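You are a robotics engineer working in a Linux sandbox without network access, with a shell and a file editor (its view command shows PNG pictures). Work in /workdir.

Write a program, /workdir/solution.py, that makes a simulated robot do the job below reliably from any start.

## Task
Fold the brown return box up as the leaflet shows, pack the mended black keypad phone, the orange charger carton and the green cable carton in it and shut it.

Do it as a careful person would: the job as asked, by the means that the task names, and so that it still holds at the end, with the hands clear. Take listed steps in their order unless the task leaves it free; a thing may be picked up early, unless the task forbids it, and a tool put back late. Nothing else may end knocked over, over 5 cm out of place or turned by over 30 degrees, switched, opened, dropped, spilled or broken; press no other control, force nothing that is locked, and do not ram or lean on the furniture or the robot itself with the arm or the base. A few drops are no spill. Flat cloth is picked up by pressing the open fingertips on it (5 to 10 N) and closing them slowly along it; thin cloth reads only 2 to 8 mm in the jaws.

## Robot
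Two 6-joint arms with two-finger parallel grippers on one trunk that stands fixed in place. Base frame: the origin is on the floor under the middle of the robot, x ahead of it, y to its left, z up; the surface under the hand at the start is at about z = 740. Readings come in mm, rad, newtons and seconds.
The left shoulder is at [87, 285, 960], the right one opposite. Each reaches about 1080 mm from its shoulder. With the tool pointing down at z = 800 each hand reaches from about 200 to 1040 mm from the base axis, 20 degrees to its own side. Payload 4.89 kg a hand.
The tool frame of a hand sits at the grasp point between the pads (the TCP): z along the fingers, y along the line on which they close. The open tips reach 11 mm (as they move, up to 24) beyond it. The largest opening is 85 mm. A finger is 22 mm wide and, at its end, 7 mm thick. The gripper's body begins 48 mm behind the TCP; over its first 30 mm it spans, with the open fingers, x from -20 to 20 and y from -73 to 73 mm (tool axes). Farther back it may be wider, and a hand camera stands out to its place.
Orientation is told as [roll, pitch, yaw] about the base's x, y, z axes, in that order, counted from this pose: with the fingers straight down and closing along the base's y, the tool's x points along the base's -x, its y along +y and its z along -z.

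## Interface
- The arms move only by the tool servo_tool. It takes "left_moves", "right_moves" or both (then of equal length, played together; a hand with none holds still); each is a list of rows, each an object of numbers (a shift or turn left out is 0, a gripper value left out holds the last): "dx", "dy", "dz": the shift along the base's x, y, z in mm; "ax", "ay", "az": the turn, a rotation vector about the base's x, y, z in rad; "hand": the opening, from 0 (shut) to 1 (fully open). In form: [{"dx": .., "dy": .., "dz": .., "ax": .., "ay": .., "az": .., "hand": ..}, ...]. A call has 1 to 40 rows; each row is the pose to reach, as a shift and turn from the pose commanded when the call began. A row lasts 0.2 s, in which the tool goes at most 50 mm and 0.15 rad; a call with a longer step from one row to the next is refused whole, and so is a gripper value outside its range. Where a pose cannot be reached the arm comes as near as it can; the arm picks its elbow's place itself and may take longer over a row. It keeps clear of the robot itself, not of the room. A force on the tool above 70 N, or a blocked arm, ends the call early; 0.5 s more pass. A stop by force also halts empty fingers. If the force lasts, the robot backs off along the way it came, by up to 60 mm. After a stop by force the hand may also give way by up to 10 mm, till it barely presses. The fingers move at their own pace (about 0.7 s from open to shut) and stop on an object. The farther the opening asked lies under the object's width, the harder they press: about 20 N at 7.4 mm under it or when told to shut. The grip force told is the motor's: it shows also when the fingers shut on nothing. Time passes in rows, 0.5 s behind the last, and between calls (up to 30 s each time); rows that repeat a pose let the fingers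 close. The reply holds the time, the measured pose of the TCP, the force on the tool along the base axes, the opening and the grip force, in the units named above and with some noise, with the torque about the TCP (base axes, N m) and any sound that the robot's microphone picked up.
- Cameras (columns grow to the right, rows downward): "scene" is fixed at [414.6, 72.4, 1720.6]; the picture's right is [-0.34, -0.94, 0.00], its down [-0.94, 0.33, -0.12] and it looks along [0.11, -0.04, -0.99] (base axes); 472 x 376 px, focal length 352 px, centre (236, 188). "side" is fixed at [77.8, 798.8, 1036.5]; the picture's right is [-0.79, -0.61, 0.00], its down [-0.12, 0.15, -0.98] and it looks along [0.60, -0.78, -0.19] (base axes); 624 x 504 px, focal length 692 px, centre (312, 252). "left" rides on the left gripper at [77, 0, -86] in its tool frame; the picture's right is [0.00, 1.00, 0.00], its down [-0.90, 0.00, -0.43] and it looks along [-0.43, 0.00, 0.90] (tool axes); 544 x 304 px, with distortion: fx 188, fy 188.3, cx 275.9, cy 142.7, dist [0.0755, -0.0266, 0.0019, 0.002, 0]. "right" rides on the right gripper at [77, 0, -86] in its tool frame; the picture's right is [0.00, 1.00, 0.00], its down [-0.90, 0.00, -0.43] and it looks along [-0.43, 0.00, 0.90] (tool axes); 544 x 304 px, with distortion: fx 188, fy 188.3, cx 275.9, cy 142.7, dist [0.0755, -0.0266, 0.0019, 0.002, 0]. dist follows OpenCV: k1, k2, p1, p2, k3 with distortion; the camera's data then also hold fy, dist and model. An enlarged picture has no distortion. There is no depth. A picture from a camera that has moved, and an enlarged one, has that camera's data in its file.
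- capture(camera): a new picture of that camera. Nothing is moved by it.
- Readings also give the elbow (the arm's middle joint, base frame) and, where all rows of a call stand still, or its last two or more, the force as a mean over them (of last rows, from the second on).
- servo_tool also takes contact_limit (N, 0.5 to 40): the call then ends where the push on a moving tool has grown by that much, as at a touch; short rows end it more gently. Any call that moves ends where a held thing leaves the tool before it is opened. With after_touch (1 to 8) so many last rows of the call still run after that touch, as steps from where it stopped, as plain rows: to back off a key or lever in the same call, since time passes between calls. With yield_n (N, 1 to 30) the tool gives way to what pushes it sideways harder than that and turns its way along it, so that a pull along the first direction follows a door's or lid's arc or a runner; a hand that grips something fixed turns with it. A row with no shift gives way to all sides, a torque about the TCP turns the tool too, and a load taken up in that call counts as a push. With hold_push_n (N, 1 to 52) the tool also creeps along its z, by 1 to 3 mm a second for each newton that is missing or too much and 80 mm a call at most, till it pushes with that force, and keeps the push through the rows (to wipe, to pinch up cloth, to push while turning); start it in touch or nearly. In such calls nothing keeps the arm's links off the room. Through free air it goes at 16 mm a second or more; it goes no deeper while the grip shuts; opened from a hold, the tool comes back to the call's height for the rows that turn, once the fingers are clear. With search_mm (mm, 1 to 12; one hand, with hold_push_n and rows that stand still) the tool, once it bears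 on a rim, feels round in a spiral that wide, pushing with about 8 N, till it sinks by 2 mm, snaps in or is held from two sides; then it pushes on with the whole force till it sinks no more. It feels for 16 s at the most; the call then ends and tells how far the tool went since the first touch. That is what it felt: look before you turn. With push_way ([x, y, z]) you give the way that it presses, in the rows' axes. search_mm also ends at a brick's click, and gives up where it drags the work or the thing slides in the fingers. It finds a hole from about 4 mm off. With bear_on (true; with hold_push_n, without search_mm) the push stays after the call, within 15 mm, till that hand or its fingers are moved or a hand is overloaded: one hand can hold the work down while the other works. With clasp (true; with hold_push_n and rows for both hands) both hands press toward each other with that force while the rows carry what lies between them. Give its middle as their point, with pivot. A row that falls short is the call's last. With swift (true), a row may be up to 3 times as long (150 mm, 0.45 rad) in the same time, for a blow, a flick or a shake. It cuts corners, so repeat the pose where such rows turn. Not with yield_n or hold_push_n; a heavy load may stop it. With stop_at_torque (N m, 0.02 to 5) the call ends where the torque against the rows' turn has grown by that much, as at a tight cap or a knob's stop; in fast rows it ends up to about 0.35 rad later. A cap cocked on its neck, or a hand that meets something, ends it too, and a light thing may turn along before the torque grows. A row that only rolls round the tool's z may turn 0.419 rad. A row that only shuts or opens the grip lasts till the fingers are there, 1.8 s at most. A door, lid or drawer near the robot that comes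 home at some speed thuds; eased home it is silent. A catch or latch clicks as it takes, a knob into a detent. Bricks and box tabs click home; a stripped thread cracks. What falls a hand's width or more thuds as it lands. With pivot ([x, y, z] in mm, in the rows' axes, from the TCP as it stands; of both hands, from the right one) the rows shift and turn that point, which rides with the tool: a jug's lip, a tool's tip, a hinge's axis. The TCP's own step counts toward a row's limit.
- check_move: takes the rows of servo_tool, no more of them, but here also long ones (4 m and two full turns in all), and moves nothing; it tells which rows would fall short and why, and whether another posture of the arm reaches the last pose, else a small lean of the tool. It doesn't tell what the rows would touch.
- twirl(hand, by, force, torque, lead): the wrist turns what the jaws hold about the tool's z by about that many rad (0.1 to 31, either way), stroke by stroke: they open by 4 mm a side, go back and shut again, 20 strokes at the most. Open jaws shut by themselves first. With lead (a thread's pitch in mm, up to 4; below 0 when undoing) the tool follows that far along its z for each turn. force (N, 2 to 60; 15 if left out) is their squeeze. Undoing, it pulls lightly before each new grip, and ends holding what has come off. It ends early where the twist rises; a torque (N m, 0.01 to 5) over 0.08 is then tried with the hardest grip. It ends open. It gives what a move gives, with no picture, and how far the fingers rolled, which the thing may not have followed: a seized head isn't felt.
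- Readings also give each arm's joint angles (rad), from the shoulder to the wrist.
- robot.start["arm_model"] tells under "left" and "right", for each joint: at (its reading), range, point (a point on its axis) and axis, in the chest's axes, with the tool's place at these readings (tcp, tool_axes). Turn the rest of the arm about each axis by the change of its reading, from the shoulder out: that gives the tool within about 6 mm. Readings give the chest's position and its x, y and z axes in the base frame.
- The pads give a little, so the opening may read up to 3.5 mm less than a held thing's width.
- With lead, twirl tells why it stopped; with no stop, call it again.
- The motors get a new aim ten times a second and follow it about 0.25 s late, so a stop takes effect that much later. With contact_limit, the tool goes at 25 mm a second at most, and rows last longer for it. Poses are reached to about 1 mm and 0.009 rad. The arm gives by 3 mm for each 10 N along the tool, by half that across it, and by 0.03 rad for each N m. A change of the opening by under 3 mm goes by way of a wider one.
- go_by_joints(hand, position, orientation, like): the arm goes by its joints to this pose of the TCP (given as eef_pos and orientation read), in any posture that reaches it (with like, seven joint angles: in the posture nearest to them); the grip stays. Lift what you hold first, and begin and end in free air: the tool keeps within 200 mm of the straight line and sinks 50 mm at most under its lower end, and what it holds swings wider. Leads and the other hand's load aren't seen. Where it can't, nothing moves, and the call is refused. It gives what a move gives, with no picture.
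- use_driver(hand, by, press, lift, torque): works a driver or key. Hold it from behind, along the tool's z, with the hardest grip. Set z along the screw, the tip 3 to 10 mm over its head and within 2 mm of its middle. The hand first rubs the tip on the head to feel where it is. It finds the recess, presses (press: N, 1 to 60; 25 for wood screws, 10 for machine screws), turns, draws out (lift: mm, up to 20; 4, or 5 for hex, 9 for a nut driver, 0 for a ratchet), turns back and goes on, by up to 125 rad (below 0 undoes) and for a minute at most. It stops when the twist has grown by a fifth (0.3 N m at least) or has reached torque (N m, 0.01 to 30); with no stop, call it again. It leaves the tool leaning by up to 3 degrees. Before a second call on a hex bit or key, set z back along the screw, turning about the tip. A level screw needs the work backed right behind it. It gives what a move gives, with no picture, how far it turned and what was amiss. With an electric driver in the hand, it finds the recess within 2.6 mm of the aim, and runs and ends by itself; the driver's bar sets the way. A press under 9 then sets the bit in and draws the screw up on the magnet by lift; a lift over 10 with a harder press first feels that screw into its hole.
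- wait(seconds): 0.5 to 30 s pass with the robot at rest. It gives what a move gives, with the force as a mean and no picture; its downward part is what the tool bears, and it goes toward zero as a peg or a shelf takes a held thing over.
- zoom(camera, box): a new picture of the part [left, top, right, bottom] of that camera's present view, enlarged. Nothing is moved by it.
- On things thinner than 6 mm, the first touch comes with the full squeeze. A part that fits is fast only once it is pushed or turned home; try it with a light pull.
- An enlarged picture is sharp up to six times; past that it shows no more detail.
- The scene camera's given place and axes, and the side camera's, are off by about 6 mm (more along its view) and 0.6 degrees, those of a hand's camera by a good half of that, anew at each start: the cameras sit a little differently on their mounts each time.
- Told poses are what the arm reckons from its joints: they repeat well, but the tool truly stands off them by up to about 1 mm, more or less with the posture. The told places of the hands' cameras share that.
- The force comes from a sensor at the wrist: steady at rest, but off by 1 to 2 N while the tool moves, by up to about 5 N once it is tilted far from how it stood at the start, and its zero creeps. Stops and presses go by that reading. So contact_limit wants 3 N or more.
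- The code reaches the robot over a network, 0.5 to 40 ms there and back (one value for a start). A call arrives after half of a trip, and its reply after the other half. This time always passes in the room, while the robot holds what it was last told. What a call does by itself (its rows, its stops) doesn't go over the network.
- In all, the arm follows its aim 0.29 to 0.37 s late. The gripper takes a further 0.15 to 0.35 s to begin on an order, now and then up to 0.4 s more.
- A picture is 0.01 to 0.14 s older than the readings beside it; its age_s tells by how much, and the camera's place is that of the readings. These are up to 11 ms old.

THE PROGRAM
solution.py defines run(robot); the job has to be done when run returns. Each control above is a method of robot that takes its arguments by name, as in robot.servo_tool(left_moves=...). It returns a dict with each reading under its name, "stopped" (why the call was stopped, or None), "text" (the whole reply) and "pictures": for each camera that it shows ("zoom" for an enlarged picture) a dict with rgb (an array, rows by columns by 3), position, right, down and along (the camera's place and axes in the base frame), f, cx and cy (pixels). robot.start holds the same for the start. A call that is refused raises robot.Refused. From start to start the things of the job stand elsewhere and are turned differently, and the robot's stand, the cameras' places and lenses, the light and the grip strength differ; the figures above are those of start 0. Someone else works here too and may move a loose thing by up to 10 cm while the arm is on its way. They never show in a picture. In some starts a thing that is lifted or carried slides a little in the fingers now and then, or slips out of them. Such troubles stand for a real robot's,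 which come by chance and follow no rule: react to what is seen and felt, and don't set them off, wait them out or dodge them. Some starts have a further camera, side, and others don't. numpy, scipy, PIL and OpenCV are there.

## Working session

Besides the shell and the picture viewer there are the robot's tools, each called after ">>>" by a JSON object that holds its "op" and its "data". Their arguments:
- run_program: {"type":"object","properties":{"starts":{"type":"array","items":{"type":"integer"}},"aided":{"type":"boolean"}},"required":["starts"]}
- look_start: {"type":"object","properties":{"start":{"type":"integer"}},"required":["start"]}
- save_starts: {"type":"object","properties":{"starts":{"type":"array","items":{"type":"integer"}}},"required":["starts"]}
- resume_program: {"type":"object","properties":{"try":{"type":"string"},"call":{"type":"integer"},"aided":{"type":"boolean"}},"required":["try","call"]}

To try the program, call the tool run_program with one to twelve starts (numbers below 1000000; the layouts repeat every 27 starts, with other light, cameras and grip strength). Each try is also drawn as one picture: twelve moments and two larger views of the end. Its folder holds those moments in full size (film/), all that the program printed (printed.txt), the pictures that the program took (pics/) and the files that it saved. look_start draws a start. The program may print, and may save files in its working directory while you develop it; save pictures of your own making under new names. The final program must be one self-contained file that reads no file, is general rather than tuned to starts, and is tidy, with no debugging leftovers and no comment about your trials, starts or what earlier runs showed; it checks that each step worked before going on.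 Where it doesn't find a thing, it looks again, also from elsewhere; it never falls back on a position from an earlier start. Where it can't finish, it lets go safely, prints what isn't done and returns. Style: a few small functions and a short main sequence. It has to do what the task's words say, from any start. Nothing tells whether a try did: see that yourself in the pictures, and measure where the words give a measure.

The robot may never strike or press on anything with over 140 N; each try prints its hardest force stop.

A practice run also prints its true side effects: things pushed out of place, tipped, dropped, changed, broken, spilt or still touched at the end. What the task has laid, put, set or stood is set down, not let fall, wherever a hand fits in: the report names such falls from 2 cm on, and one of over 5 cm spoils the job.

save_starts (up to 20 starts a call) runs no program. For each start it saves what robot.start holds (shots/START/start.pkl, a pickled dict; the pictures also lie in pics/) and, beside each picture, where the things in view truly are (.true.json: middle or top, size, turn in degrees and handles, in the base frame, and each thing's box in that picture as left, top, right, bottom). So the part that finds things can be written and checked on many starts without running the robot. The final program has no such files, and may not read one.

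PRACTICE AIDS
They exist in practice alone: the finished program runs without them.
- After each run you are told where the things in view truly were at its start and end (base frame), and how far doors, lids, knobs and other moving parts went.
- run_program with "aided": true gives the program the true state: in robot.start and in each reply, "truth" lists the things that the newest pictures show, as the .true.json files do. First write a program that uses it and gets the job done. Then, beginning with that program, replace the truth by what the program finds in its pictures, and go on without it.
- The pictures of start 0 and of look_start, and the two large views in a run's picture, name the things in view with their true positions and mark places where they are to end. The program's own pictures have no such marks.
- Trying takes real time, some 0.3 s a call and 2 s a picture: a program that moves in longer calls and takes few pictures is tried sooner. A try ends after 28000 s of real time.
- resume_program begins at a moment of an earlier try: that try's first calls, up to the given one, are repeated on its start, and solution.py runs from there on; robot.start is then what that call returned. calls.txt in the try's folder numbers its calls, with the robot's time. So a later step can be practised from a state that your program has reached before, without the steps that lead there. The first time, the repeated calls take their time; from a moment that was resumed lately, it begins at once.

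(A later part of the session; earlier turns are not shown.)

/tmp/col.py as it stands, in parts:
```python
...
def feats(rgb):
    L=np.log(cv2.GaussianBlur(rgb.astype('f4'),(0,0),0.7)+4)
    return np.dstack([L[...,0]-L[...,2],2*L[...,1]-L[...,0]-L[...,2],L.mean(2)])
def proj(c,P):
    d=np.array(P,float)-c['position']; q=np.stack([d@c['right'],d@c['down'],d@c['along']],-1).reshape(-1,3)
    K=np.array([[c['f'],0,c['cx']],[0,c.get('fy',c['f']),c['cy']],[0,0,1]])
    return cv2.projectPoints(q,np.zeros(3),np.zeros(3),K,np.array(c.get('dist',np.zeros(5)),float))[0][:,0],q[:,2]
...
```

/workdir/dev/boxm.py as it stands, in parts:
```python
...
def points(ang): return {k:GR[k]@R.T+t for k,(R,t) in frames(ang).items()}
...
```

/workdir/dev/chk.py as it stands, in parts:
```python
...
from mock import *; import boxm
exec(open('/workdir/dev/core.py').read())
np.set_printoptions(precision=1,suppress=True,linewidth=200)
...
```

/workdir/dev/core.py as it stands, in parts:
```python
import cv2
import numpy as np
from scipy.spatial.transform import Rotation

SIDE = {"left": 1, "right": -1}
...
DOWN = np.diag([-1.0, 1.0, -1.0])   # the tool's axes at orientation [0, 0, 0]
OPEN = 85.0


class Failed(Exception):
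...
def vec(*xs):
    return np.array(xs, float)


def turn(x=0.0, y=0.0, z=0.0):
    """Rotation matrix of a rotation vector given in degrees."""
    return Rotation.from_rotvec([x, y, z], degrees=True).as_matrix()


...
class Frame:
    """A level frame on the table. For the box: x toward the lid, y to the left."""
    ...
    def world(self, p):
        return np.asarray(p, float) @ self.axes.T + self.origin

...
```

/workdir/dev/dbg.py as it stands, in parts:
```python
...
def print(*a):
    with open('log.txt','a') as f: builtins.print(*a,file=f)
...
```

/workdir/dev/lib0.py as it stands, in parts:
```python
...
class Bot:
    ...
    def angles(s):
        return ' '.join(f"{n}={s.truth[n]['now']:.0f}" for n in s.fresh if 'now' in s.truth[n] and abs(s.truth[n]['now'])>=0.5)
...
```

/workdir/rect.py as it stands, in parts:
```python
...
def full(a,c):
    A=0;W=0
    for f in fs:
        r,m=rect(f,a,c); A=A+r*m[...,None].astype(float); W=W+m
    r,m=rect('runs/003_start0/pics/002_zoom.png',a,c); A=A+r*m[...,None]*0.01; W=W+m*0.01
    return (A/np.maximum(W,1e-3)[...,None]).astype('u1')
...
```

View /workdir/pics/m.png

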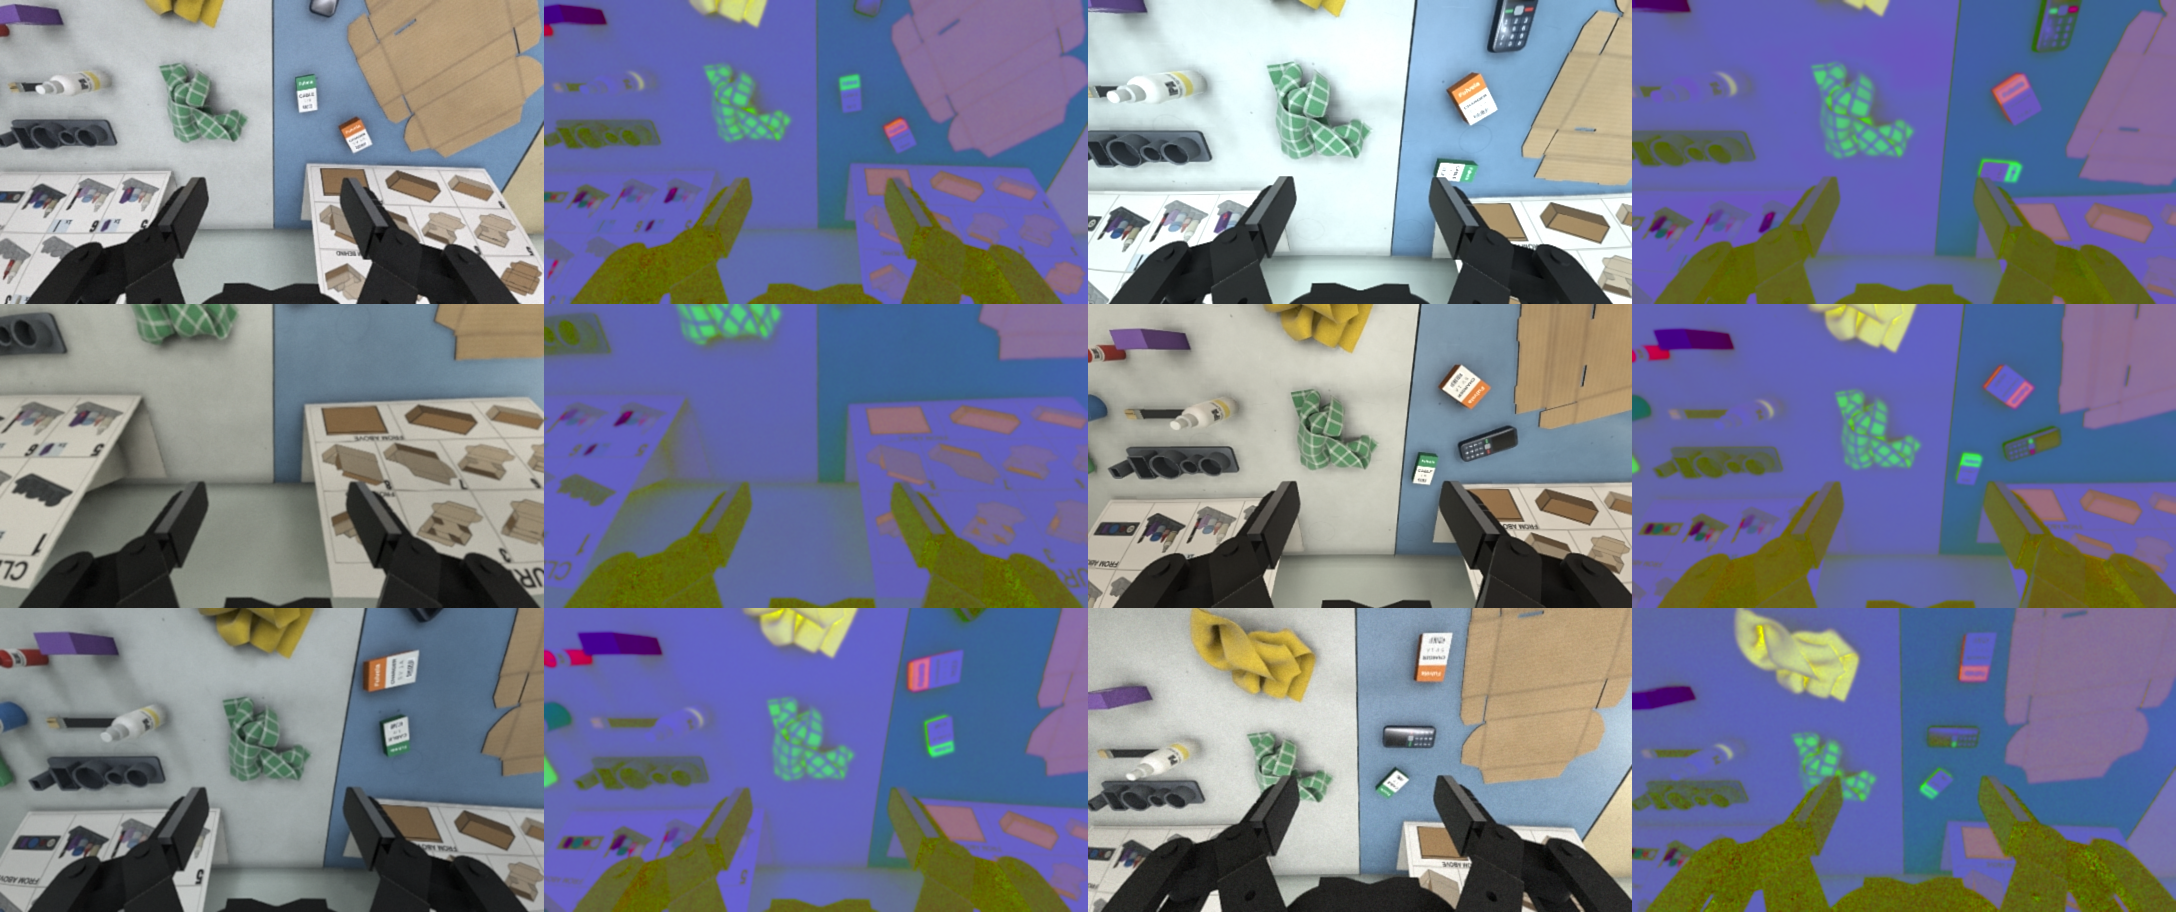

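```bash
cd /workdir && cat > /tmp/col2.py <<'E'
import pickle,numpy as np,cv2,json
exec(open('/tmp/col.py').read().split('out=[]')[0])
np.set_printoptions(precision=2,suppress=True,linewidth=200)
rng=np.random.default_rng(0)
def sample(c,F,P):
    uv,z=proj(c,P); H,W=F.shape[:2]
    d=np.array(P,float)-c['position']; ok=(z>0)&(uv[:,0]>1)&(uv[:,0]<W-2)&(uv[:,1]>1)&(uv[:,1]<min(H,175))&(np.abs(d@c['right'])<1.4*z)&(np.abs(d@c['down'])<0.9*z)
    uv=uv[ok].astype(int); return F[uv[:,1],uv[:,0]]
def region(t,lo,hi,z,n=400):
    a=np.radians(t['yaw']); R=np.array([[np.cos(a),-np.sin(a)],[np.sin(a),np.cos(a)]])
    return np.c_[rng.uniform(lo,hi,(n,2))@R.T+t['centre'][:2],np.full(n,z)]
rows={k:[] for k in ('tab','card','ref','phone','orange','green')}
for n in range(27):
    s=pickle.load(open(f'shots/{n}/start.pkl','rb'))['pictures']; T={t['name']:t for t in json.load(open(f'shots/{n}/pics/000_scene.true.json'))['things']}
    for h in ('left','right'):
        c=s[h]; F=feats(c['rgb'])
        m=(F[...,2]>4.0)&(np.abs(F[...,1]-0.08)<0.25); u=F[...,0][m]
        hist=cv2.GaussianBlur(np.histogram(u,np.arange(-1,1,0.02))[0].astype('f4'),(0,0),1.5)[:,0]
        first=np.argmax(hist>0.002*F[...,0].size)*0.02-1
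        t=np.median(F[m&(F[...,0]<first+0.15)],0)
        card=sample(c,F,region(T['brown return box'],(-80,-140),(80,240),743))
        if len(card)>50:
            rows['tab'].append(t); rows['card'].append(np.median(card,0)-t)
            rows['ref'].append([*np.percentile(card[:,0],[2,98])-t[0]])
        for k,name,sz,z in (('phone','mended black keypad phone',(18,46),756),('orange','orange charger carton',(20,32),764),('green','green cable carton',(17,33),758)):
            x=sample(c,F,region(T[name],-np.array(sz),sz,z))
            if len(x)>300:
                x=x-t
                rows[k].append(np.percentile(x[:,2],[10,50,75,90]) if k=='phone' else np.percentile(x[:,0 if k=='orange' else 1],[10,50,75,90]))
for k,a in rows.items():
    a=np.array(a); print(k,len(a)); print(np.percentile(a,[0,10,50,90,100],axis=0).T)
E
python3 /tmp/col2.py
```

```text
tab 48
[[-0.88 -0.48 -0.36 -0.24 -0.05]
 [-0.02  0.02  0.06  0.09  0.12]
 [ 4.38  4.7   4.94  5.06  5.16]]
card 48
[[ 0.72  0.74  0.79  0.82  1.2 ]
 [ 0.03  0.06  0.07  0.09  0.18]
 [-0.04 -0.02  0.07  0.15  0.46]]
ref 48
[[0.58 0.69 0.74 0.79 1.17]
 [0.74 0.77 0.81 0.84 1.22]]
phone 20
[[-1.48 -1.32 -1.04 -0.69 -0.45]
 [-0.78 -0.68 -0.56 -0.35 -0.12]
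 [-0.54 -0.43 -0.33 -0.07  0.06]
 [-0.22 -0.2  -0.06  0.13  0.28]]
orange 36
[[0.04 0.28 0.35 0.41 0.79]
 [0.26 0.32 0.38 0.54 0.81]
 [0.38 0.82 1.04 1.26 1.44]
 [1.12 1.21 1.34 1.63 1.84]]
green 36
[[-0.12 -0.05 -0.03 -0.01  0.05]
 [-0.06 -0.03 -0.01  0.07  0.43]
 [ 0.01  0.32  0.53  0.76  0.86]
 [ 0.61  0.7   0.81  0.94  0.99]]
```

```bash
cd /workdir && cat > dev/model.py <<'E'


# The box, in its own frame: the origin is under the middle of its floor, x runs toward the lid, y to the left.
FLOOR_X, FLOOR_Y, WALL, CARD = 61.5, 96.5, 47.0, 3.0
EAR_X, FRONT = 58.2, 98.9
LID, LIP, WING_Y = 113.0, 38.5, 92.0
FLAP_X = FLOOR_X + WALL + LID
MIDDLE = vec(48, 0, 0)  # of the flat blank


def strip(x0, x1, y0, y1=None):
    """Outline of a panel that runs across the blank."""
    return [(x0, y0), (x1, y1 or y0), (x1, -(y1 or y0)), (x0, -y0)]


PANELS = {  # name: the panel it hangs on, a point of the crease, the crease's axis, the outline
    "floor": (None, (0, 0), (0, 0), strip(-FLOOR_X, FLOOR_X, FLOOR_Y)),
    "front wall": ("floor", (-FLOOR_X, 0), (0, 1), strip(-FLOOR_X, -108.6, 98.7)),
    "wall top": ("front wall", (-108.6, 0), (0, 1), strip(-108.6, -115.6, 94)),
    "inner wall": ("wall top", (-115.6, 0), (0, 1), strip(-115.6, -160.4, 91)),
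    "back wall": ("floor", (FLOOR_X, 0), (0, -1), strip(FLOOR_X, 108.5, FLOOR_Y)),
    "lid": ("back wall", (108.5, 0), (0, -1), strip(108.5, FLAP_X, 92.8)),
    "flap": ("lid", (FLAP_X, 0), (0, -1), strip(FLAP_X, 259.7, 87, 74.5)),
}
for _hand, _s in SIDE.items():
    for _name, _parent, _crease, _axis, _outline in [
        ("side", "floor", (0, FLOOR_Y * _s), (_s, 0), [(-58.5, 96.5), (58.5, 96.5), (58.5, 143.7), (-58.5, 143.7)]),
        ("back ear", _hand + " side", (EAR_X, 0), (0, -1), [(58, 100), (112.7, 100), (112.7, 131), (93, 141.8), (58, 141.8)]),
        ("front ear", _hand + " side", (-EAR_X, 0), (0, 1), [(-58, 100), (-117.7, 100), (-117.7, 131), (-97.5, 141.8), (-58, 141.8)]),
        ("wing", "lid", (0, WING_Y * _s), (_s, 0), [(215, 92), (199, 130.7), (157, 130.7), (131, 116), (120, 105), (115, 92)]),
        ("tab", "inner wall", (0, 0), (0, 0), [(-160, 37), (-163.5, 37), (-163.5, 70), (-160, 70)]),
    ]:
        PANELS[f"{_hand} {_name}"] = _parent, _crease, _axis, [(x, y * _s) for x, y in _outline]


def prism(outline, height):
    return np.array([(x, y, z) for z in (0, height) for x, y in outline], float)


def panels(folds):
    """The corners of each panel with the creases at these angles."""
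    placed, corners = {None: (np.eye(3), np.zeros(3))}, {}
    for name, (parent, crease, axis, outline) in PANELS.items():
        (axes, shift), hinge = placed[parent], vec(*crease, CARD / 2)
        bend = turn(*vec(*axis) * folds.get(name, 0))
        placed[name] = axes, shift = axes @ bend, axes @ (hinge - bend @ hinge) + shift
        corners[name] = prism(outline, CARD) @ axes.T + shift
    return corners
E
cat > dev/see.py <<'E'


CELL = 3.0  # of the map of the table
MAP = np.stack(np.meshgrid(np.arange(120, 1020, CELL), np.arange(-480, 540, CELL), TABLE, indexing="ij"), -1)[:, :, 0]


def grown(mask, by):
    """The mask grown by so many pixels, or shrunk if that is negative."""
    disc = cv2.getStructuringElement(cv2.MORPH_ELLIPSE, (2 * abs(by) + 1,) * 2)
    return (cv2.dilate if by > 0 else cv2.erode)(mask.astype(np.uint8), disc) > 0


def largest(mask):
    _, labels, stats, _ = cv2.connectedComponentsWithStats(mask.astype(np.uint8))
    return labels == 1 + np.argmax(stats[1:, cv2.CC_STAT_AREA]) if len(stats) > 1 else mask


def footprint(solids):
    """The cells of the map under these convex bodies."""
    mask = np.zeros(MAP.shape[:2], np.uint8)
    for corners in solids:
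        cv2.fillConvexPoly(mask, cv2.convexHull(np.round((corners - MAP[0, 0])[:, 1::-1] / CELL).astype(np.int32)), 1)
    return mask > 0


class Camera:
    """What is learnt about a hand's camera: the table's colour in it, and how far it sits off its told place."""

    def __init__(self):
        self.tint, self.error = None, np.zeros(6)

    def colours(self, rgb):
        """Warmth, greenness and brightness of each pixel against those of the table, on log scales."""
        r, g, b = np.log(cv2.GaussianBlur(rgb.astype(np.float32), (0, 0), 0.7) + 4).transpose(2, 0, 1)
        colours = np.dstack([r - b, 2 * g - r - b, (r + g + b) / 3])
        lit = colours[(colours[..., 2] > 4.1) & (abs(colours[..., 1] - 0.07) < 0.2)]
        if self.tint is None:  # the table is the bluest of the large areas
            levels = np.arange(-0.8, 0.3, 0.02)
            warmth = next((w for w in levels if np.sum(abs(lit[:, 0] - w) < 0.05) > 0.025 * r.size), -0.35) + 0.04
        else:
            warmth = self.tint[0]
        table = lit[abs(lit[:, 0] - warmth) < 0.12]
        if self.tint is None or len(table) > 0.03 * r.size:
            self.tint = np.median(table, 0)
        return (colours - self.tint).transpose(2, 0, 1)


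class View:
    """A picture from a hand's camera, sorted into colours."""

    def __init__(self, picture, camera, gap):
        self.camera, self.position = camera, vec(*picture["position"])
        self.axes = np.array([picture[way] for way in ("right", "down", "along")])
        self.lens = np.array([[picture["f"], 0, picture["cx"]], [0, picture.get("fy", picture["f"]), picture["cy"]], [0, 0, 1]])
        self.distortion = vec(*picture.get("dist", [0] * 5))
        warm, green, light = camera.colours(picture["rgb"])
        down, right = (np.indices(warm.shape).T - self.lens[1::-1, 2]).T / picture["f"]
        fingers = down > 0.03 + gap / 800 + 0.4 * np.maximum(abs(right) - 0.15 - gap / 230, 0)
        plain = abs(green) < 0.25
        self.masks = {name: mask & ~fingers for name, mask in {
            "seen": ~fingers,
            "table": (abs(warm) < 0.18) & plain & (light > -0.6),
            "card": (warm > 0.6) & (warm < 1.15) & plain & (light > -1.1),
            "orange": (warm > 1.15) & (light > -1.1),
            "green": (green > 0.45) & (light > -1.1),
            "black": (light < -0.6) & (warm < 0.55),
            "white": (warm > 0.2) & (warm < 0.55) & (light > 0.05),
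        }.items()}

    def project(self, points):
        """Where points of the room appear in a picture of focal length 1 without distortion."""
        error = self.camera.error
        inside = ((points - self.position) @ self.axes.T + error[:3]) @ turn(*error[3:]).T
        return inside[..., :2] / np.maximum(inside[..., 2:], 10)

    def sample(self, points, *names):
        """Whether the picture shows these colours at these points of the room."""
        rays = self.project(points).reshape(-1, 2).clip(-1.6, 1.6)
        pixels = cv2.projectPoints(np.c_[rays, np.ones(len(rays))], np.zeros(3), np.zeros(3), self.lens, self.distortion)[0]
        x, y = np.round(pixels[:, 0]).astype(int).T
        height, width = self.masks["seen"].shape
        within = (x >= 0) & (x < width) & (y >= 0) & (y < height) & (abs(rays) < 1.6).all(1)
        return [(within & self.masks[name][y % height, x % width]).reshape(points.shape[:-1]) for name in names]

    def border(self, inner, outer):
        """Points of the picture where two areas meet."""
        y, x = np.nonzero(grown(inner, 2) & grown(outer, 2))
        pixels = np.c_[x, y][::2].astype(float)
        return cv2.undistortPoints(pixels[:, None], self.lens, self.distortion)[:, 0] if len(x) else np.zeros((0, 2))

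    def outside(self, solids, points):
        """How many pixels the points lie outside the outline of the convex bodies."""
        nearest = np.full(len(points), np.inf)
        for corners in solids:
            flat = self.project(corners)
            hull = flat[cv2.convexHull(flat.astype(np.float32), returnPoints=False)[:, 0]]
            normals = (np.roll(hull, -1, 0) - hull)[:, ::-1] * (1, -1)
            normals /= np.linalg.norm(normals, axis=1, keepdims=True) + 1e-12
            nearest = np.minimum(nearest, (points @ normals.T - (hull * normals).sum(1)).max(1))
        return nearest * self.lens[0, 0]


def chart(views, *names):
    """Maps of the table that tell where the views show these colours."""
    return np.any([view.sample(MAP, *names) for view in views], axis=0)


def fit(borders, shape, guess, doubt, reach=12):
    """Changes the numbers in `guess` till the bodies that `shape` makes of them match the borders seen.
    Returns the numbers, and the share of the border near the bodies that fits."""
    def gaps(numbers):
        solids = shape(numbers)
        return [view.outside(solids, points) for view, points in borders]
    borders = [(view, points[abs(gap) < 2 * reach]) for (view, points), gap in zip(borders, gaps(guess))]
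    numbers = guess = vec(*guess)
    for scale in (reach / 2, 1.5):
        def misfit(numbers):
            gap = np.concatenate(gaps(numbers)) / scale
            return np.r_[gap / np.sqrt(1 + gap ** 2), (numbers - guess) / doubt]
        numbers = least_squares(misfit, numbers, x_scale=doubt, diff_step=None, ftol=1e-4, max_nfev=25).x
    gap = abs(np.concatenate(gaps(numbers)))
    return numbers, np.sum(gap < 2.5) / (np.sum(gap < reach) + 20)


def search_box(views, folds):
    """A rough place of the box, from anywhere on the map."""
    card, table = chart(views, "card", "table")
    score = cv2.resize(card - table.astype(np.float32), None, fx=0.5, fy=0.5, interpolation=cv2.INTER_AREA)
    middle, shape, found = MAP[150, 170], panels(folds).values(), []
    for yaw in range(-180, 180, 4):
        frame = Frame(middle - turn(z=yaw) @ MIDDLE, yaw)
        mask = footprint(map(frame.world, shape))
        pattern = (2.0 * mask - grown(mask, 6))[150 - 84:150 + 85:2, 170 - 84:170 + 85:2]
        match = cv2.filter2D(score, -1, pattern, borderType=cv2.BORDER_CONSTANT)
        i, j = np.unravel_index(match.argmax(), match.shape)
        found.append((match[i, j], Frame(frame.origin + MAP[2 * i, 2 * j] - middle, yaw)))
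    return max(found, key=lambda pair: pair[0])[1]


def card_borders(views):
    return [(view, view.border(view.masks["card"], view.masks["table"])) for view in views]


def calibrate(views, cameras, box):
    """Fits the flat blank and the cameras' errors to views from different sides."""
    flat = panels({}).values()
    def shape(numbers):
        for camera, error in zip(cameras, numbers[3:].reshape(-1, 6)):
            camera.error = error
        return [Frame((*numbers[:2], TABLE), numbers[2]).world(corners) for corners in flat]
    doubt = np.r_[50, 50, 20, np.tile([1.5, 1.5, 1.5, 0.15, 0.15, 0.15], len(cameras))]
    numbers, share = fit(card_borders(views), shape, np.r_[box.origin[:2], box.yaw, np.zeros(6 * len(cameras))], doubt)
    shape(numbers)
    return Frame((*numbers[:2], TABLE), numbers[2]), share
E
python3 - <<'E'
import re
s=open('dev/core.py').read()
s=s.replace("import numpy as np\n","import numpy as np\nfrom scipy.optimize import least_squares\n").replace("OPEN = 85.0\n","OPEN = 85.0\nTABLE = 740.0\n")
open('dev/core.py','w').write(s)
E
cat > /tmp/v1.py <<'E'
import pickle,time,json,sys
for f in ('core','model','see'): exec(open(f'/workdir/dev/{f}.py').read())
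np.set_printoptions(precision=2,suppress=True,linewidth=200)
ims=[]
for n in (0,8,14,18,7):
    V=pickle.load(open(f'/workdir/runs/034_start{n}/views.pkl','rb'))
    T={t['name']:t for t in json.load(open(f'/workdir/shots/{n}/pics/000_scene.true.json'))['things']}; b=T['brown return box']
    cams={h:Camera() for h in SIDE}; t0=time.time()
    views=[View(v['pic'],cams[v['hand']],0) for v in V]
    box=search_box(views[:2],{}); t1=time.time()
    print(n,'true',b['centre'][:2],b['yaw']+90,'search',box.origin[:2],box.yaw,round(t1-t0,1))
    for sub in ([0,1],[0,1,2,3],[0,1,4,5],range(6)):
        t1=time.time(); b2,sh=calibrate([views[i] for i in sub],list(cams.values()),box)
        print('   ',list(sub),b2.origin[:2]-b['centre'][:2],round((b2.yaw-b['yaw']-90+180)%360-180,2),round(sh,2),cams['left'].error,cams['right'].error,round(time.time()-t1,1))
    if n in (0,8):
      row=[]
      for v,d in list(zip(views,V))[:4]:
        im=d['pic']['rgb'].copy()
        for k,c in (('table',(0,0,255)),('card',(255,200,0)),('orange',(255,0,0)),('green',(0,255,0)),('black',(255,0,255)),('white',(255,255,255))): im[v.masks[k]]=im[v.masks[k]]*0.4+np.array(c)*0.6
        row.append(im)
      ims.append(np.hstack(row))
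cv2.imwrite('/workdir/pics/m.png',np.vstack(ims)[...,::-1])
E
python3 /tmp/v1.py
```

```text
0 true [541.0, 148.0] 36.0 search [531.17 145.79] 36 0.7
    [0, 1] [-3.31 -0.31] 0.39 0.95 [ 0.01 -1.69  5.4   0.1  -0.11 -0.04] [0. 0. 0. 0. 0. 0.] 0.7
    [0, 1, 2, 3] [-1.72 -0.62] 0.5 0.98 [-1.26 -2.5   6.85  0.12 -0.1   0.07] [-1.    0.75  0.76 -0.05  0.01  0.01] 1.9
    [0, 1, 4, 5] [-1.65 -1.  ] 0.43 0.96 [-1.24 -3.9   6.62  0.   -0.13  0.08] [-0.97  1.04 -0.45 -0.02  0.12 -0.06] 2.1
    [0, 1, 2, 3, 4, 5] [-1.2  -0.79] 0.54 0.97 [-0.85 -3.99  6.8  -0.02 -0.19  0.15] [-1.26  1.31 -0.    0.11  0.05 -0.02] 1.9
8 true [627.0, 10.0] -66.0 search [626.96   7.14] -64 0.4
    [0, 1] [-1.35  2.41] -0.38 0.95 [-0.62 -0.42  0.26  0.04 -0.06  0.01] [-0.62  0.6  -3.02 -0.02 -0.19 -0.03] 0.3
    [0, 1, 2, 3] [-0.55  1.66] -0.3 0.98 [-2.43 -0.3  -2.04  0.05 -0.1  -0.11] [-1.15  1.18 -6.76 -0.16  0.15 -0.02] 1.0
    [0, 1, 4, 5] [0.14 0.69] -0.24 0.87 [-0.92 -0.6  -1.99  0.12 -0.21  0.04] [-1.25  2.34 -4.59 -0.12  0.15  0.1 ] 1.0
    [0, 1, 2, 3, 4, 5] [-0.57  0.88] -0.37 0.9 [-1.95 -1.17 -1.65 -0.   -0.1  -0.15] [-0.26  1.21 -6.85 -0.21  0.09 -0.16] 1.6
14 true [418.0, 168.0] 54.0 search [417.16 176.21] 56 0.3
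    [0, 1] [1.11 5.64] 0.27 0.83 [ 0.47 -1.74  0.31  0.13  0.05  0.04] [ 0.47 -1.63 -0.02  0.13  0.04 -0.05] 0.4
    [0, 1, 2, 3] [0.1  0.16] 0.4 0.89 [ 0.65 -3.9  -1.09  0.42  0.11  0.  ] [-2.8  -1.58 -3.81 -0.01  0.23 -0.03] 1.3
    [0, 1, 4, 5] [-0.1   0.94] -0.01 0.92 [ 0.66 -4.99 -0.27  0.31  0.12 -0.08] [-0.93 -2.43 -1.14  0.16  0.01 -0.09] 1.2
    [0, 1, 2, 3, 4, 5] [ 0.   -0.02] 0.35 0.91 [ 1.27 -4.1  -0.48  0.4   0.02  0.  ] [-3.37 -1.64 -4.81  0.    0.21 -0.  ] 2.2
18 true [528.0, 149.0] 9.0 search [528.47 149.32] 8 0.4
    [0, 1] [ 2.54 -2.44] 0.02 0.94 [ 0.    0.25 -0.78 -0.01  0.04  0.01] [0. 0. 0. 0. 0. 0.] 0.4
    [0, 1, 2, 3] [ 0.81 -0.12] -0.02 0.96 [ 0.67  0.97  1.85 -0.11  0.24  0.03] [-0.56 -0.3  -1.2  -0.05  0.06  0.06] 1.0
    [0, 1, 4, 5] [0.98 1.17] -0.07 0.95 [ 1.64  0.6   1.57 -0.33  0.09 -0.  ] [-0.91  1.13 -1.1  -0.04  0.07  0.01] 0.9
    [0, 1, 2, 3, 4, 5] [0.75 0.65] 0.02 0.95 [ 0.47  0.97  1.71 -0.28  0.21  0.02] [-1.2   0.96 -1.62  0.05  0.01  0.07] 1.6
7 true [443.0, 105.0] -19.0 search [446.89 100.42] -20 0.4
    [0, 1] [ 8.34 -2.19] -0.35 0.93 [-0.95  0.76 -2.14 -0.05 -0.08 -0.05] [-0.95  0.63 -1.66 -0.06 -0.07  0.08] 0.6
    [0, 1, 2, 3] [1.17 0.51] -0.38 0.91 [ 4.    1.82 -2.45 -0.23  0.16  0.11] [-5.29 -1.22 -5.24 -0.03 -0.26  0.05] 1.7
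    [0, 1, 4, 5] [0.52 0.01] -0.25 0.95 [ 4.59  2.97 -3.73 -0.09  0.23  0.06] [-5.3   0.21 -5.42  0.1  -0.29  0.27] 1.1
    [0, 1, 2, 3, 4, 5] [ 0.66 -0.04] -0.25 0.93 [ 4.38  2.64 -3.51 -0.15  0.26  0.12] [-4.89 -0.04 -5.65  0.08 -0.35  0.17] 1.8
```

View /workdir/pics/m.png

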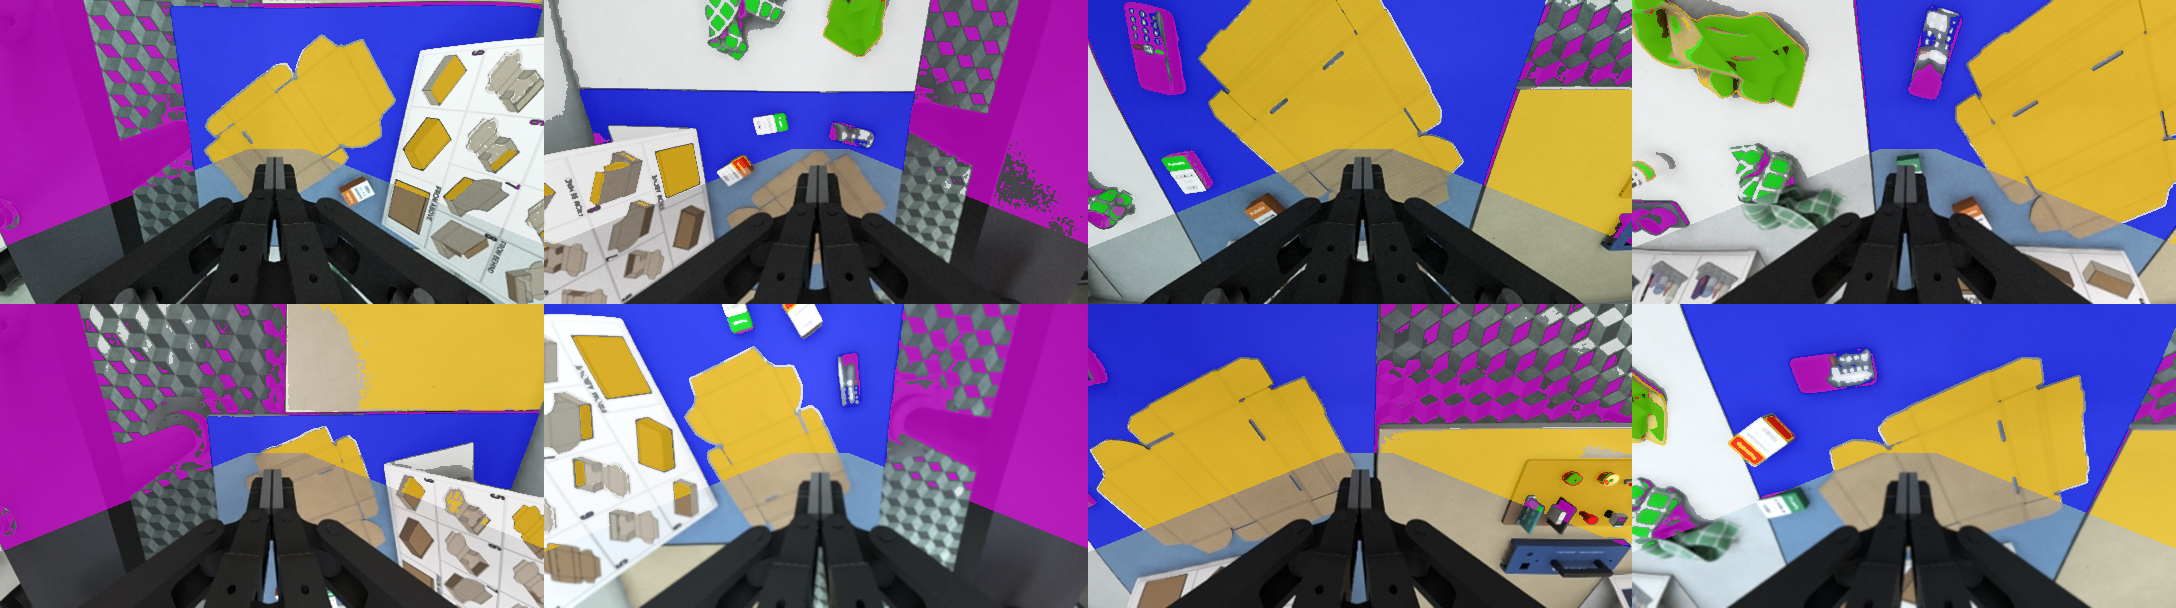

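```bash
cd /workdir
cut -c1-260 runs/031_start24/log.txt; grep -h -B1 -A1 "STOP" runs/0[12]*/log.txt | grep -B1 -A1 "left the" | cut -c1-220 | head -30
```

```text
#4 t131 press: r e=[ 0.1 -0.4  3. ] F=[2.  1.8 5.6] g=0.0/33N | [0. 0.] 0 0 LS=91 RS=91 LFE=93 RFE=93 LBE=90 RBE=87 FW=91 WT=98 IW=38
#5 t134 holder gone: r e=[-0.7  0.2  1.4] F=[0.6 2.3 2.7] g=0.0/33N | [-10.   0.] -1 0 LS=91 RS=91 LFE=91 RFE=91 LBE=90 RBE=86 FW=90 WT=97 IW=31
#6 t135 straddled: l e=[-1.2 -1.1 -0.5] F=[-0.3  0.4 -1. ] g=64.7/0N r e=[-0.8  0.1  1.3] F=[0.  1.9 3.2] g=0.0/33N | [-11.   0.] -1 0 LS=91 RS=91 LFE=90 RFE=90 LBE=90 RBE=86 FW=90 WT=97 IW=31
#7 t137 gap35: l e=[-1.3 -1.2 -0.7] F=[-0.9  0.6 -0.7] g=40.3/21N r e=[-0.7 -0.2  0.4] F=[0.2 1.2 0.2] g=0.0/33N | [-4.  2.] 1 3 LS=91 RS=91 LFE=90 RFE=90 LBE=90 RBE=86 FW=88 WT=93 IW=48 BW=-1
#8 t138 pusher gone: l e=[-1.3 -1.2 -0.7] F=[-0.6  0.8 -1. ] g=38.9/14N | [-4.  1.] 0 2 LS=91 RS=91 LFE=90 RFE=90 LBE=90 RBE=86 FW=87 WT=86 IW=57 BW=-1
#9 t140 gap26: l e=[-1.2 -1.4 -0.7] F=[-0.4  1.1 -1. ] g=26.9/5N | [-1.  1.] 0 1 LS=90 RS=91 LFE=90 RFE=90 LBE=90 RBE=86 FW=88 WT=78 IW=80 BW=1
#10 t142 gap20: l e=[-1.1 -1.4 -0.5] F=[-0.9 -0.2  0.3] g=20.4/8N | [3. 1.] 0 0 LS=90 RS=91 LFE=90 RFE=90 LBE=89 RBE=86 FW=89 WT=81 IW=86
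#11 t143 gap16: l e=[-0.8 -1.3  0. ] F=[-0.8  0.   0.1] g=18.5/12N | [4. 1.] 0 0 LS=90 RS=91 LFE=90 RFE=90 LBE=89 RBE=86 FW=89 WT=78 IW=91
#12 t145 gap12: l e=[-1.  -0.6 -0.3] F=[-1.5 -0.5  0.8] g=15.1/13N | [5. 2.] 0 0 LS=90 RS=90 LFE=90 RFE=90 LBE=89 RBE=86 FW=89 WT=73 IW=100
#13 t146 gap8: l e=[-1.1 -0.4 -0.1] F=[-0.9  0.1 -0.1] g=9.2/23N | [8. 2.] 1 0 LS=90 RS=90 LFE=90 RFE=90 LBE=89 RBE=86 FW=90 WT=70 IW=110
#14 t147 gap1: l e=[-1.  -0.4 -0.1] F=[-1.   0.2 -0.2] g=9.2/22N | [8. 2.] 1 0 LS=90 RS=90 LFE=90 RFE=90 LBE=89 RBE=86 FW=90 WT=70 IW=110
#15 t149 loose: l e=[-0.9 -0.6 -0.9] F=[-1.1  0.4 -0.7] g=11.2/0N | [7. 1.] 0 0 LS=90 RS=90 LFE=90 RFE=90 LBE=89 RBE=86 FW=90 WT=77 IW=102
#16 t150 top54: l e=[-0.9 -0.6 -0.9] F=[-0.8  0.2 -1. ] g=11.2/0N r e=[-0.3 -0.4  0.3] F=[0.7 1.6 0.2] g=0.0/34N | [7. 1.] 0 0 LS=90 RS=90 LFE=90 RFE=90 LBE=89 RBE=86 FW=90 WT=77 IW=102
   SOUND heard: click, click
#17 t151 top50: l e=[-0.9 -0.6 -0.9] F=[-1.   0.  -0.9] g=11.2/0N r e=[-0.4  0.1  1.7] F=[1.5 1.2 2.2] g=0.0/33N | [7. 2.] 0 0 LS=90 RS=90 LFE=90 RFE=90 LBE=89 RBE=86 FW=90 WT=81 IW=98
#18 t152 top46: l e=[-1.  -0.7 -0.8] F=[-1.   0.1 -0.2] g=11.2/0N r e=[-0.2  0.   4.7] F=[-0.4  0.6 11.1] g=0.0/33N | [7. 2.] 0 0 LS=90 RS=90 LFE=90 RFE=90 LBE=89 RBE=86 FW=90 WT=81 IW=98
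#19 t153 top42: l e=[-1.1 -0.6 -0.8] F=[-0.8  0.1 -0.6] g=11.2/0N r e=[ 0.2 -0.1  8.3] F=[-0.1  1.6 17.4] g=0.0/33N | [7. 2.] 0 0 LS=90 RS=90 LFE=90 RFE=90 LBE=89 RBE=86 FW=90 WT=85 IW=94
#20 t154 top39: l e=[-1.2 -0.7 -0.7] F=[-0.8  0.1 -1. ] g=11.2/0N r e=[ 0.5 -0.1 11. ] F=[-0.9 -1.5 22.8] g=0.0/33N | [7. 2.] 0 0 LS=90 RS=90 LFE=90 RFE=90 LBE=89 RBE=86 FW=90 WT=88 IW=91
t: 153.5
left_eef_pos: [516.8, 98.3, 770.8]
left_orientation: [0.002, -0.211, -1.574]
left_contact_force: [-0.8, 0.1, -1.0]
left_wrist_torque: [-0.05, -0.13, 0.03]
left_opening: 11.2
left_grip_force: 0.1
left_joint angles: [0.279, 0.503, 0.0, 2.075, 2.637, 1.368, -1.288]
left_elbow: [255.1, 356.9, 1332.1]
right_eef_pos: [520.0, 17.7, 813.2]
right_orientation: [0.271, -0.003, -0.004]
right_contact_force: [-0.9, -1.5, 22.8]
right_wrist_torque: [-0.15, 0.07, 0.04]
right_opening: 0.0
right_grip_force: 32.8
right_joint angles: [0.454, 0.534, 0.0, 1.88, 2.538, 1.33, 0.471]
right_elbow: [251.0, -319.0, 1326.0]
right joints allow a turn about the tool's z of: [2.443, -3.491]
chest position: [-0.4, -0.1, 960.0]
chest axes: [[1.0, 0.0, 0.0004], [0.0, 1.0, 0.0001], [-0.0004, -0.0001, 1.0]]
#21 t155 opened: l e=[-1.4 -1.2 -0.9] F=[-0.7  0.4 -0.3] g=40.3/0N r e=[ 0.6  0.  10.9] F=[-0.5 -1.  22.8] g=0.0/33N | [7. 2.] 0 0 LS=90 RS=90 LFE=90 RFE=90 LBE=89 RBE=86 FW=90 WT=88 IW=91
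#22 t157 done: l e=[-1.  -1.1 -0.7] F=[-0.3 -0.2 -0.2] g=0.0/30N | [7. 2.] 0 0 LS=90 RS=90 LFE=90 RFE=90 LBE=89 RBE=86 FW=89 WT=88 IW=91
#21 t74 ear done: r e=[-3.4  0.  -5.1] F=[ -1.9   6.6 -24. ] g=3 | [ 5.7 26.6] 1 17 LS=76 RS=67 LBE=87 FW=2 BW=3
   STOP stopped in row 4 (left hand): the held thing left the tool; the commanded pose is now the measured one
#23 t78 ear 40: r e=[-0.7 -0.1  4. ] F=[-0.6 -3.7 13.8] g=3 | [-140.2    7.8] 3 1 LS=73 RS=70 LBE=68 LW=1
--
#24 t118 front (-35, 54): r e=[-0.4  1.1  2.7] F=[-1.   0.7  5.1] g=0 | [15.  5.] 10 0 LS=79 RS=77 LFE=105 RFE=108 LBE=84 RBE=84 FW=45 WT=97 IW=16
   STOP stopped in row 3 (left hand): the held thing left the tool; the commanded pose is now the measured one
#27 t121 straddled: l e=[-0.3 -0.6  1.5] F=[-0.4  0.9 -1.1] g=40 | [ 9. 18.] 22 0 LS=75 RS=76 LFE=68 RFE=84 LBE=84 RBE=84 FW=20 WT=53 IW=5
--
#36 t134 pinched: r e=[1.8 0.9 8.8] F=[-1.7  2.3 21.1] g=41 | [3. 0.] 0 0 LS=82 RS=81 LFE=94 RFE=96 LBE=84 RBE=84 FW=78 WT=70 IW=19
   STOP stopped in row 2 (right hand): the held thing left the tool; the commanded pose is now the measured one
#39 t138 opened: r e=[0. 0. 0.] F=[-1.5  1.9  3.8] g=33 | [5. 0.] 0 0 LS=77 RS=77 LFE=84 RFE=85 LBE=84 RBE=84 FW=71 WT=60 IW=7
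--
#61 t104 ear done: r e=[-0.   0.4 -0.4] F=[-0.6  1.2  0.4] g=0 | [5. 1.] 0 0 LS=78 RS=77 LFE=86 RFE=87 LBE=90 RBE=87
   STOP stopped in row 1 (left hand): the held thing left the tool; the commanded pose is now the measured one
#65 t109 hold: l e=[-0.3  0.  10.1] F=[-7.8  1.6 26.4] g=0 | [5. 1.] 0 0 LS=78 RS=77 LFE=86 RFE=87 LBE=90 RBE=87
--
#20 t144 pinched: l e=[-0.6 -0.9 -0.1] F=[-1.5  0.6  1.1] g=19 r e=[-0.7 -0.3  0.7] F=[0.2 1.5 0.5] g=0 | [-1.  2.] 1 0 LS=91 RS=91 LFE=90 RFE=90 LBE=90 RBE=86 FW=89 WT=87 IW=76
   STOP stopped in row 2 (left hand): the held thing left the tool; the commanded pose is now the measured one
#24 t149 opened: l e=[0. 0. 0.] F=[-1.1  0.3 -1.8] g=27 | [-10.   2.] 2 12 LS=91 RS=91 LFE=90 RFE=90 LBE=89 RBE=86 FW=87 WT=84 IW=64
```

```bash
cd /workdir && cut -c1-200 runs/021_start24/log.txt | head -50
```

```text
#5 t5 squeezed: l e=[0.7 1.2 0.4] F=[-0.7  4.7  2. ] g=0 r e=[-0.2 -1.4  0.5] F=[ 0.2 -6.   4. ] g=0 | [0. 0.] 0 0 
#6 t8 carried: l e=[0.1 1.3 0.3] F=[-0.4  5.   0. ] g=0 r e=[-0.3 -1.3 -0.5] F=[-0.3 -5.8  1.3] g=0 | [0. 0.] 0 0 
#7 t10 let go: l e=[ 0.  -0.5 -0.6] F=[ 0.   0.1 -0.1] g=0 r e=[-0.5  0.  -0.4] F=[ 0.5 -0.4 -0.6] g=0 | [-1.  0.] 0 0 
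#11 t16 hold: l e=[ 0.1 -0.2  7.9] F=[-5.8  1.2 19.6] g=20 | [-1.  0.] 0 0 
#16 t21 edge low=-0.3 reach=-3.2 push=7.3: r e=[-0.1 -2.8  0.3] F=[-0.2 -7.5  0. ] g=0 | [0. 0.] 0 0 
#17 t22 side20: r e=[-0.1 -3.2 -0.6] F=[ 1.5 -8.3 -1.5] g=0 | [0. 1.] 0 0 RS=17
#18 t24 side80: r e=[-0.4 -1.3  0.5] F=[ 0.6 -2.1  1.4] g=0 | [0. 2.] 0 0 RS=77
#19 t26 side135: r e=[-0.4 -0.7  0.7] F=[ 0.2 -1.6  1.7] g=0 | [0. 2.] 0 0 RS=133
#21 t32 side done: r e=[-0.6  0.1 -0.2] F=[-0.3  1.9  0. ] g=0 | [0. 2.] 0 0 RS=76
#25 t37 hold: r e=[-0.1  0.2  8.2] F=[-3.8  0.4 20.7] g=20 | [0. 2.] 0 0 RS=76
#31 t42 edge low=-0.3 reach=-3.2 push=11.4: l e=[0.2 3.4 0.5] F=[ 0.6 11.7 -0.1] g=0 | [0. 1.] 0 0 RS=76
#32 t44 side20: l e=[ 0.1  2.5 -0.3] F=[ 2.6  8.2 -1.5] g=0 | [0. 1.] 0 0 LS=18 RS=76
#33 t46 side80: l e=[0.2 1.  0.9] F=[-2.1  4.9 -0.7] g=0 | [1. 0.] 0 0 LS=80 RS=76
#34 t47 side135: l e=[0.  0.4 0.7] F=[-0.1  4.9  0.9] g=0 | [1. 0.] 0 0 LS=135 RS=76
#36 t54 side done: l e=[-0.6 -0.3  0. ] F=[-0.8  0.5 -1.8] g=0 | [1. 0.] 0 0 LS=77 RS=76 LFE=-1 LBE=-1
#38 t60 ear swept: l e=[-0.5 -0.   0.2] F=[ 0.3 -1.1  0.2] g=0 | [1. 1.] 0 0 LS=70 RS=76 LFE=-1 LBE=166
#39 t63 ear done: l e=[-0.4 -0.8  0.7] F=[-0.3  0.4 -1.4] g=0 | [1. 1.] 0 0 LS=70 RS=76 LBE=84
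#41 t68 ear swept: l e=[-0.3 -0.1  0.3] F=[-0.2 -0.4  0.2] g=0 | [1. 1.] 0 0 LS=69 RS=76 LFE=164 LBE=84
#42 t70 ear done: l e=[-0.7 -0.5  0.6] F=[-1.4  0.5 -1.7] g=0 | [1. 1.] 0 0 LS=69 RS=76 LFE=83 LBE=84
#46 t77 hold: l e=[ 0.4 -0.5  8.2] F=[-4.3  1.2 18.7] g=20 | [1. 1.] 0 0 LS=69 RS=76 LFE=83 LBE=84
#49 t84 ear swept: r e=[-0.5  0.4  0.1] F=[0.5 0.7 0. ] g=0 | [1. 1.] 0 0 LS=69 RS=70 LFE=83 LBE=84 RBE=167
#50 t86 ear done: r e=[-0.1  0.3  0.5] F=[ 0.7  1.9 -0.1] g=0 | [1. 1.] 0 0 LS=69 RS=69 LFE=83 LBE=84 RBE=84
#52 t91 ear swept: r e=[-0.1  0.1  0.1] F=[0.3 0.5 0.6] g=0 | [2. 1.] 0 0 LS=69 RS=69 LFE=83 RFE=166 LBE=84 RBE=84
#53 t94 ear done: r e=[-0.2  0.4  0.1] F=[-0.4  1.   0.5] g=0 | [2. 1.] 0 0 LS=69 RS=67 LFE=83 RFE=84 LBE=84 RBE=84
#58 t99 edge low=-0.4 reach=-3.6 push=5.6: r e=[-1.5  0.1  0.7] F=[-5.  -0.4  1.3] g=0 | [2. 1.] 0 0 LS=69 RS=67 LFE=83 RFE=84 LBE=84 RBE=84
#59 t101 front12: r e=[-2.9 -0.7 -0.2] F=[-7.8 -1.7  0.7] g=0 | [4. 1.] 0 0 LS=69 RS=67 LFE=83 RFE=84 LBE=84 RBE=84 FW=6 WT=5 IW=4
#60 t102 front30: r e=[-2.6 -0.5  0.2] F=[-8.6 -1.9  2.3] g=0 | [5. 1.] 1 0 LS=69 RS=67 LFE=83 RFE=84 LBE=84 RBE=84 FW=13 WT=15 IW=14
#61 t104 front60: r e=[-0.7 -0.1  1.2] F=[-2.8  0.   0.3] g=0 | [5. 1.] 1 0 LS=69 RS=67 LFE=83 RFE=84 LBE=84 RBE=84 WT=2 IW=-2
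#63 t105 front85: r e=[-0.4 -0.2 -0.4] F=[-1.6 -0.3  0.1] g=0 | [5. 1.] 1 0 LS=69 RS=67 LFE=83 RFE=84 LBE=84 RBE=84 WT=2 IW=-2
real 161.1168704032898
```

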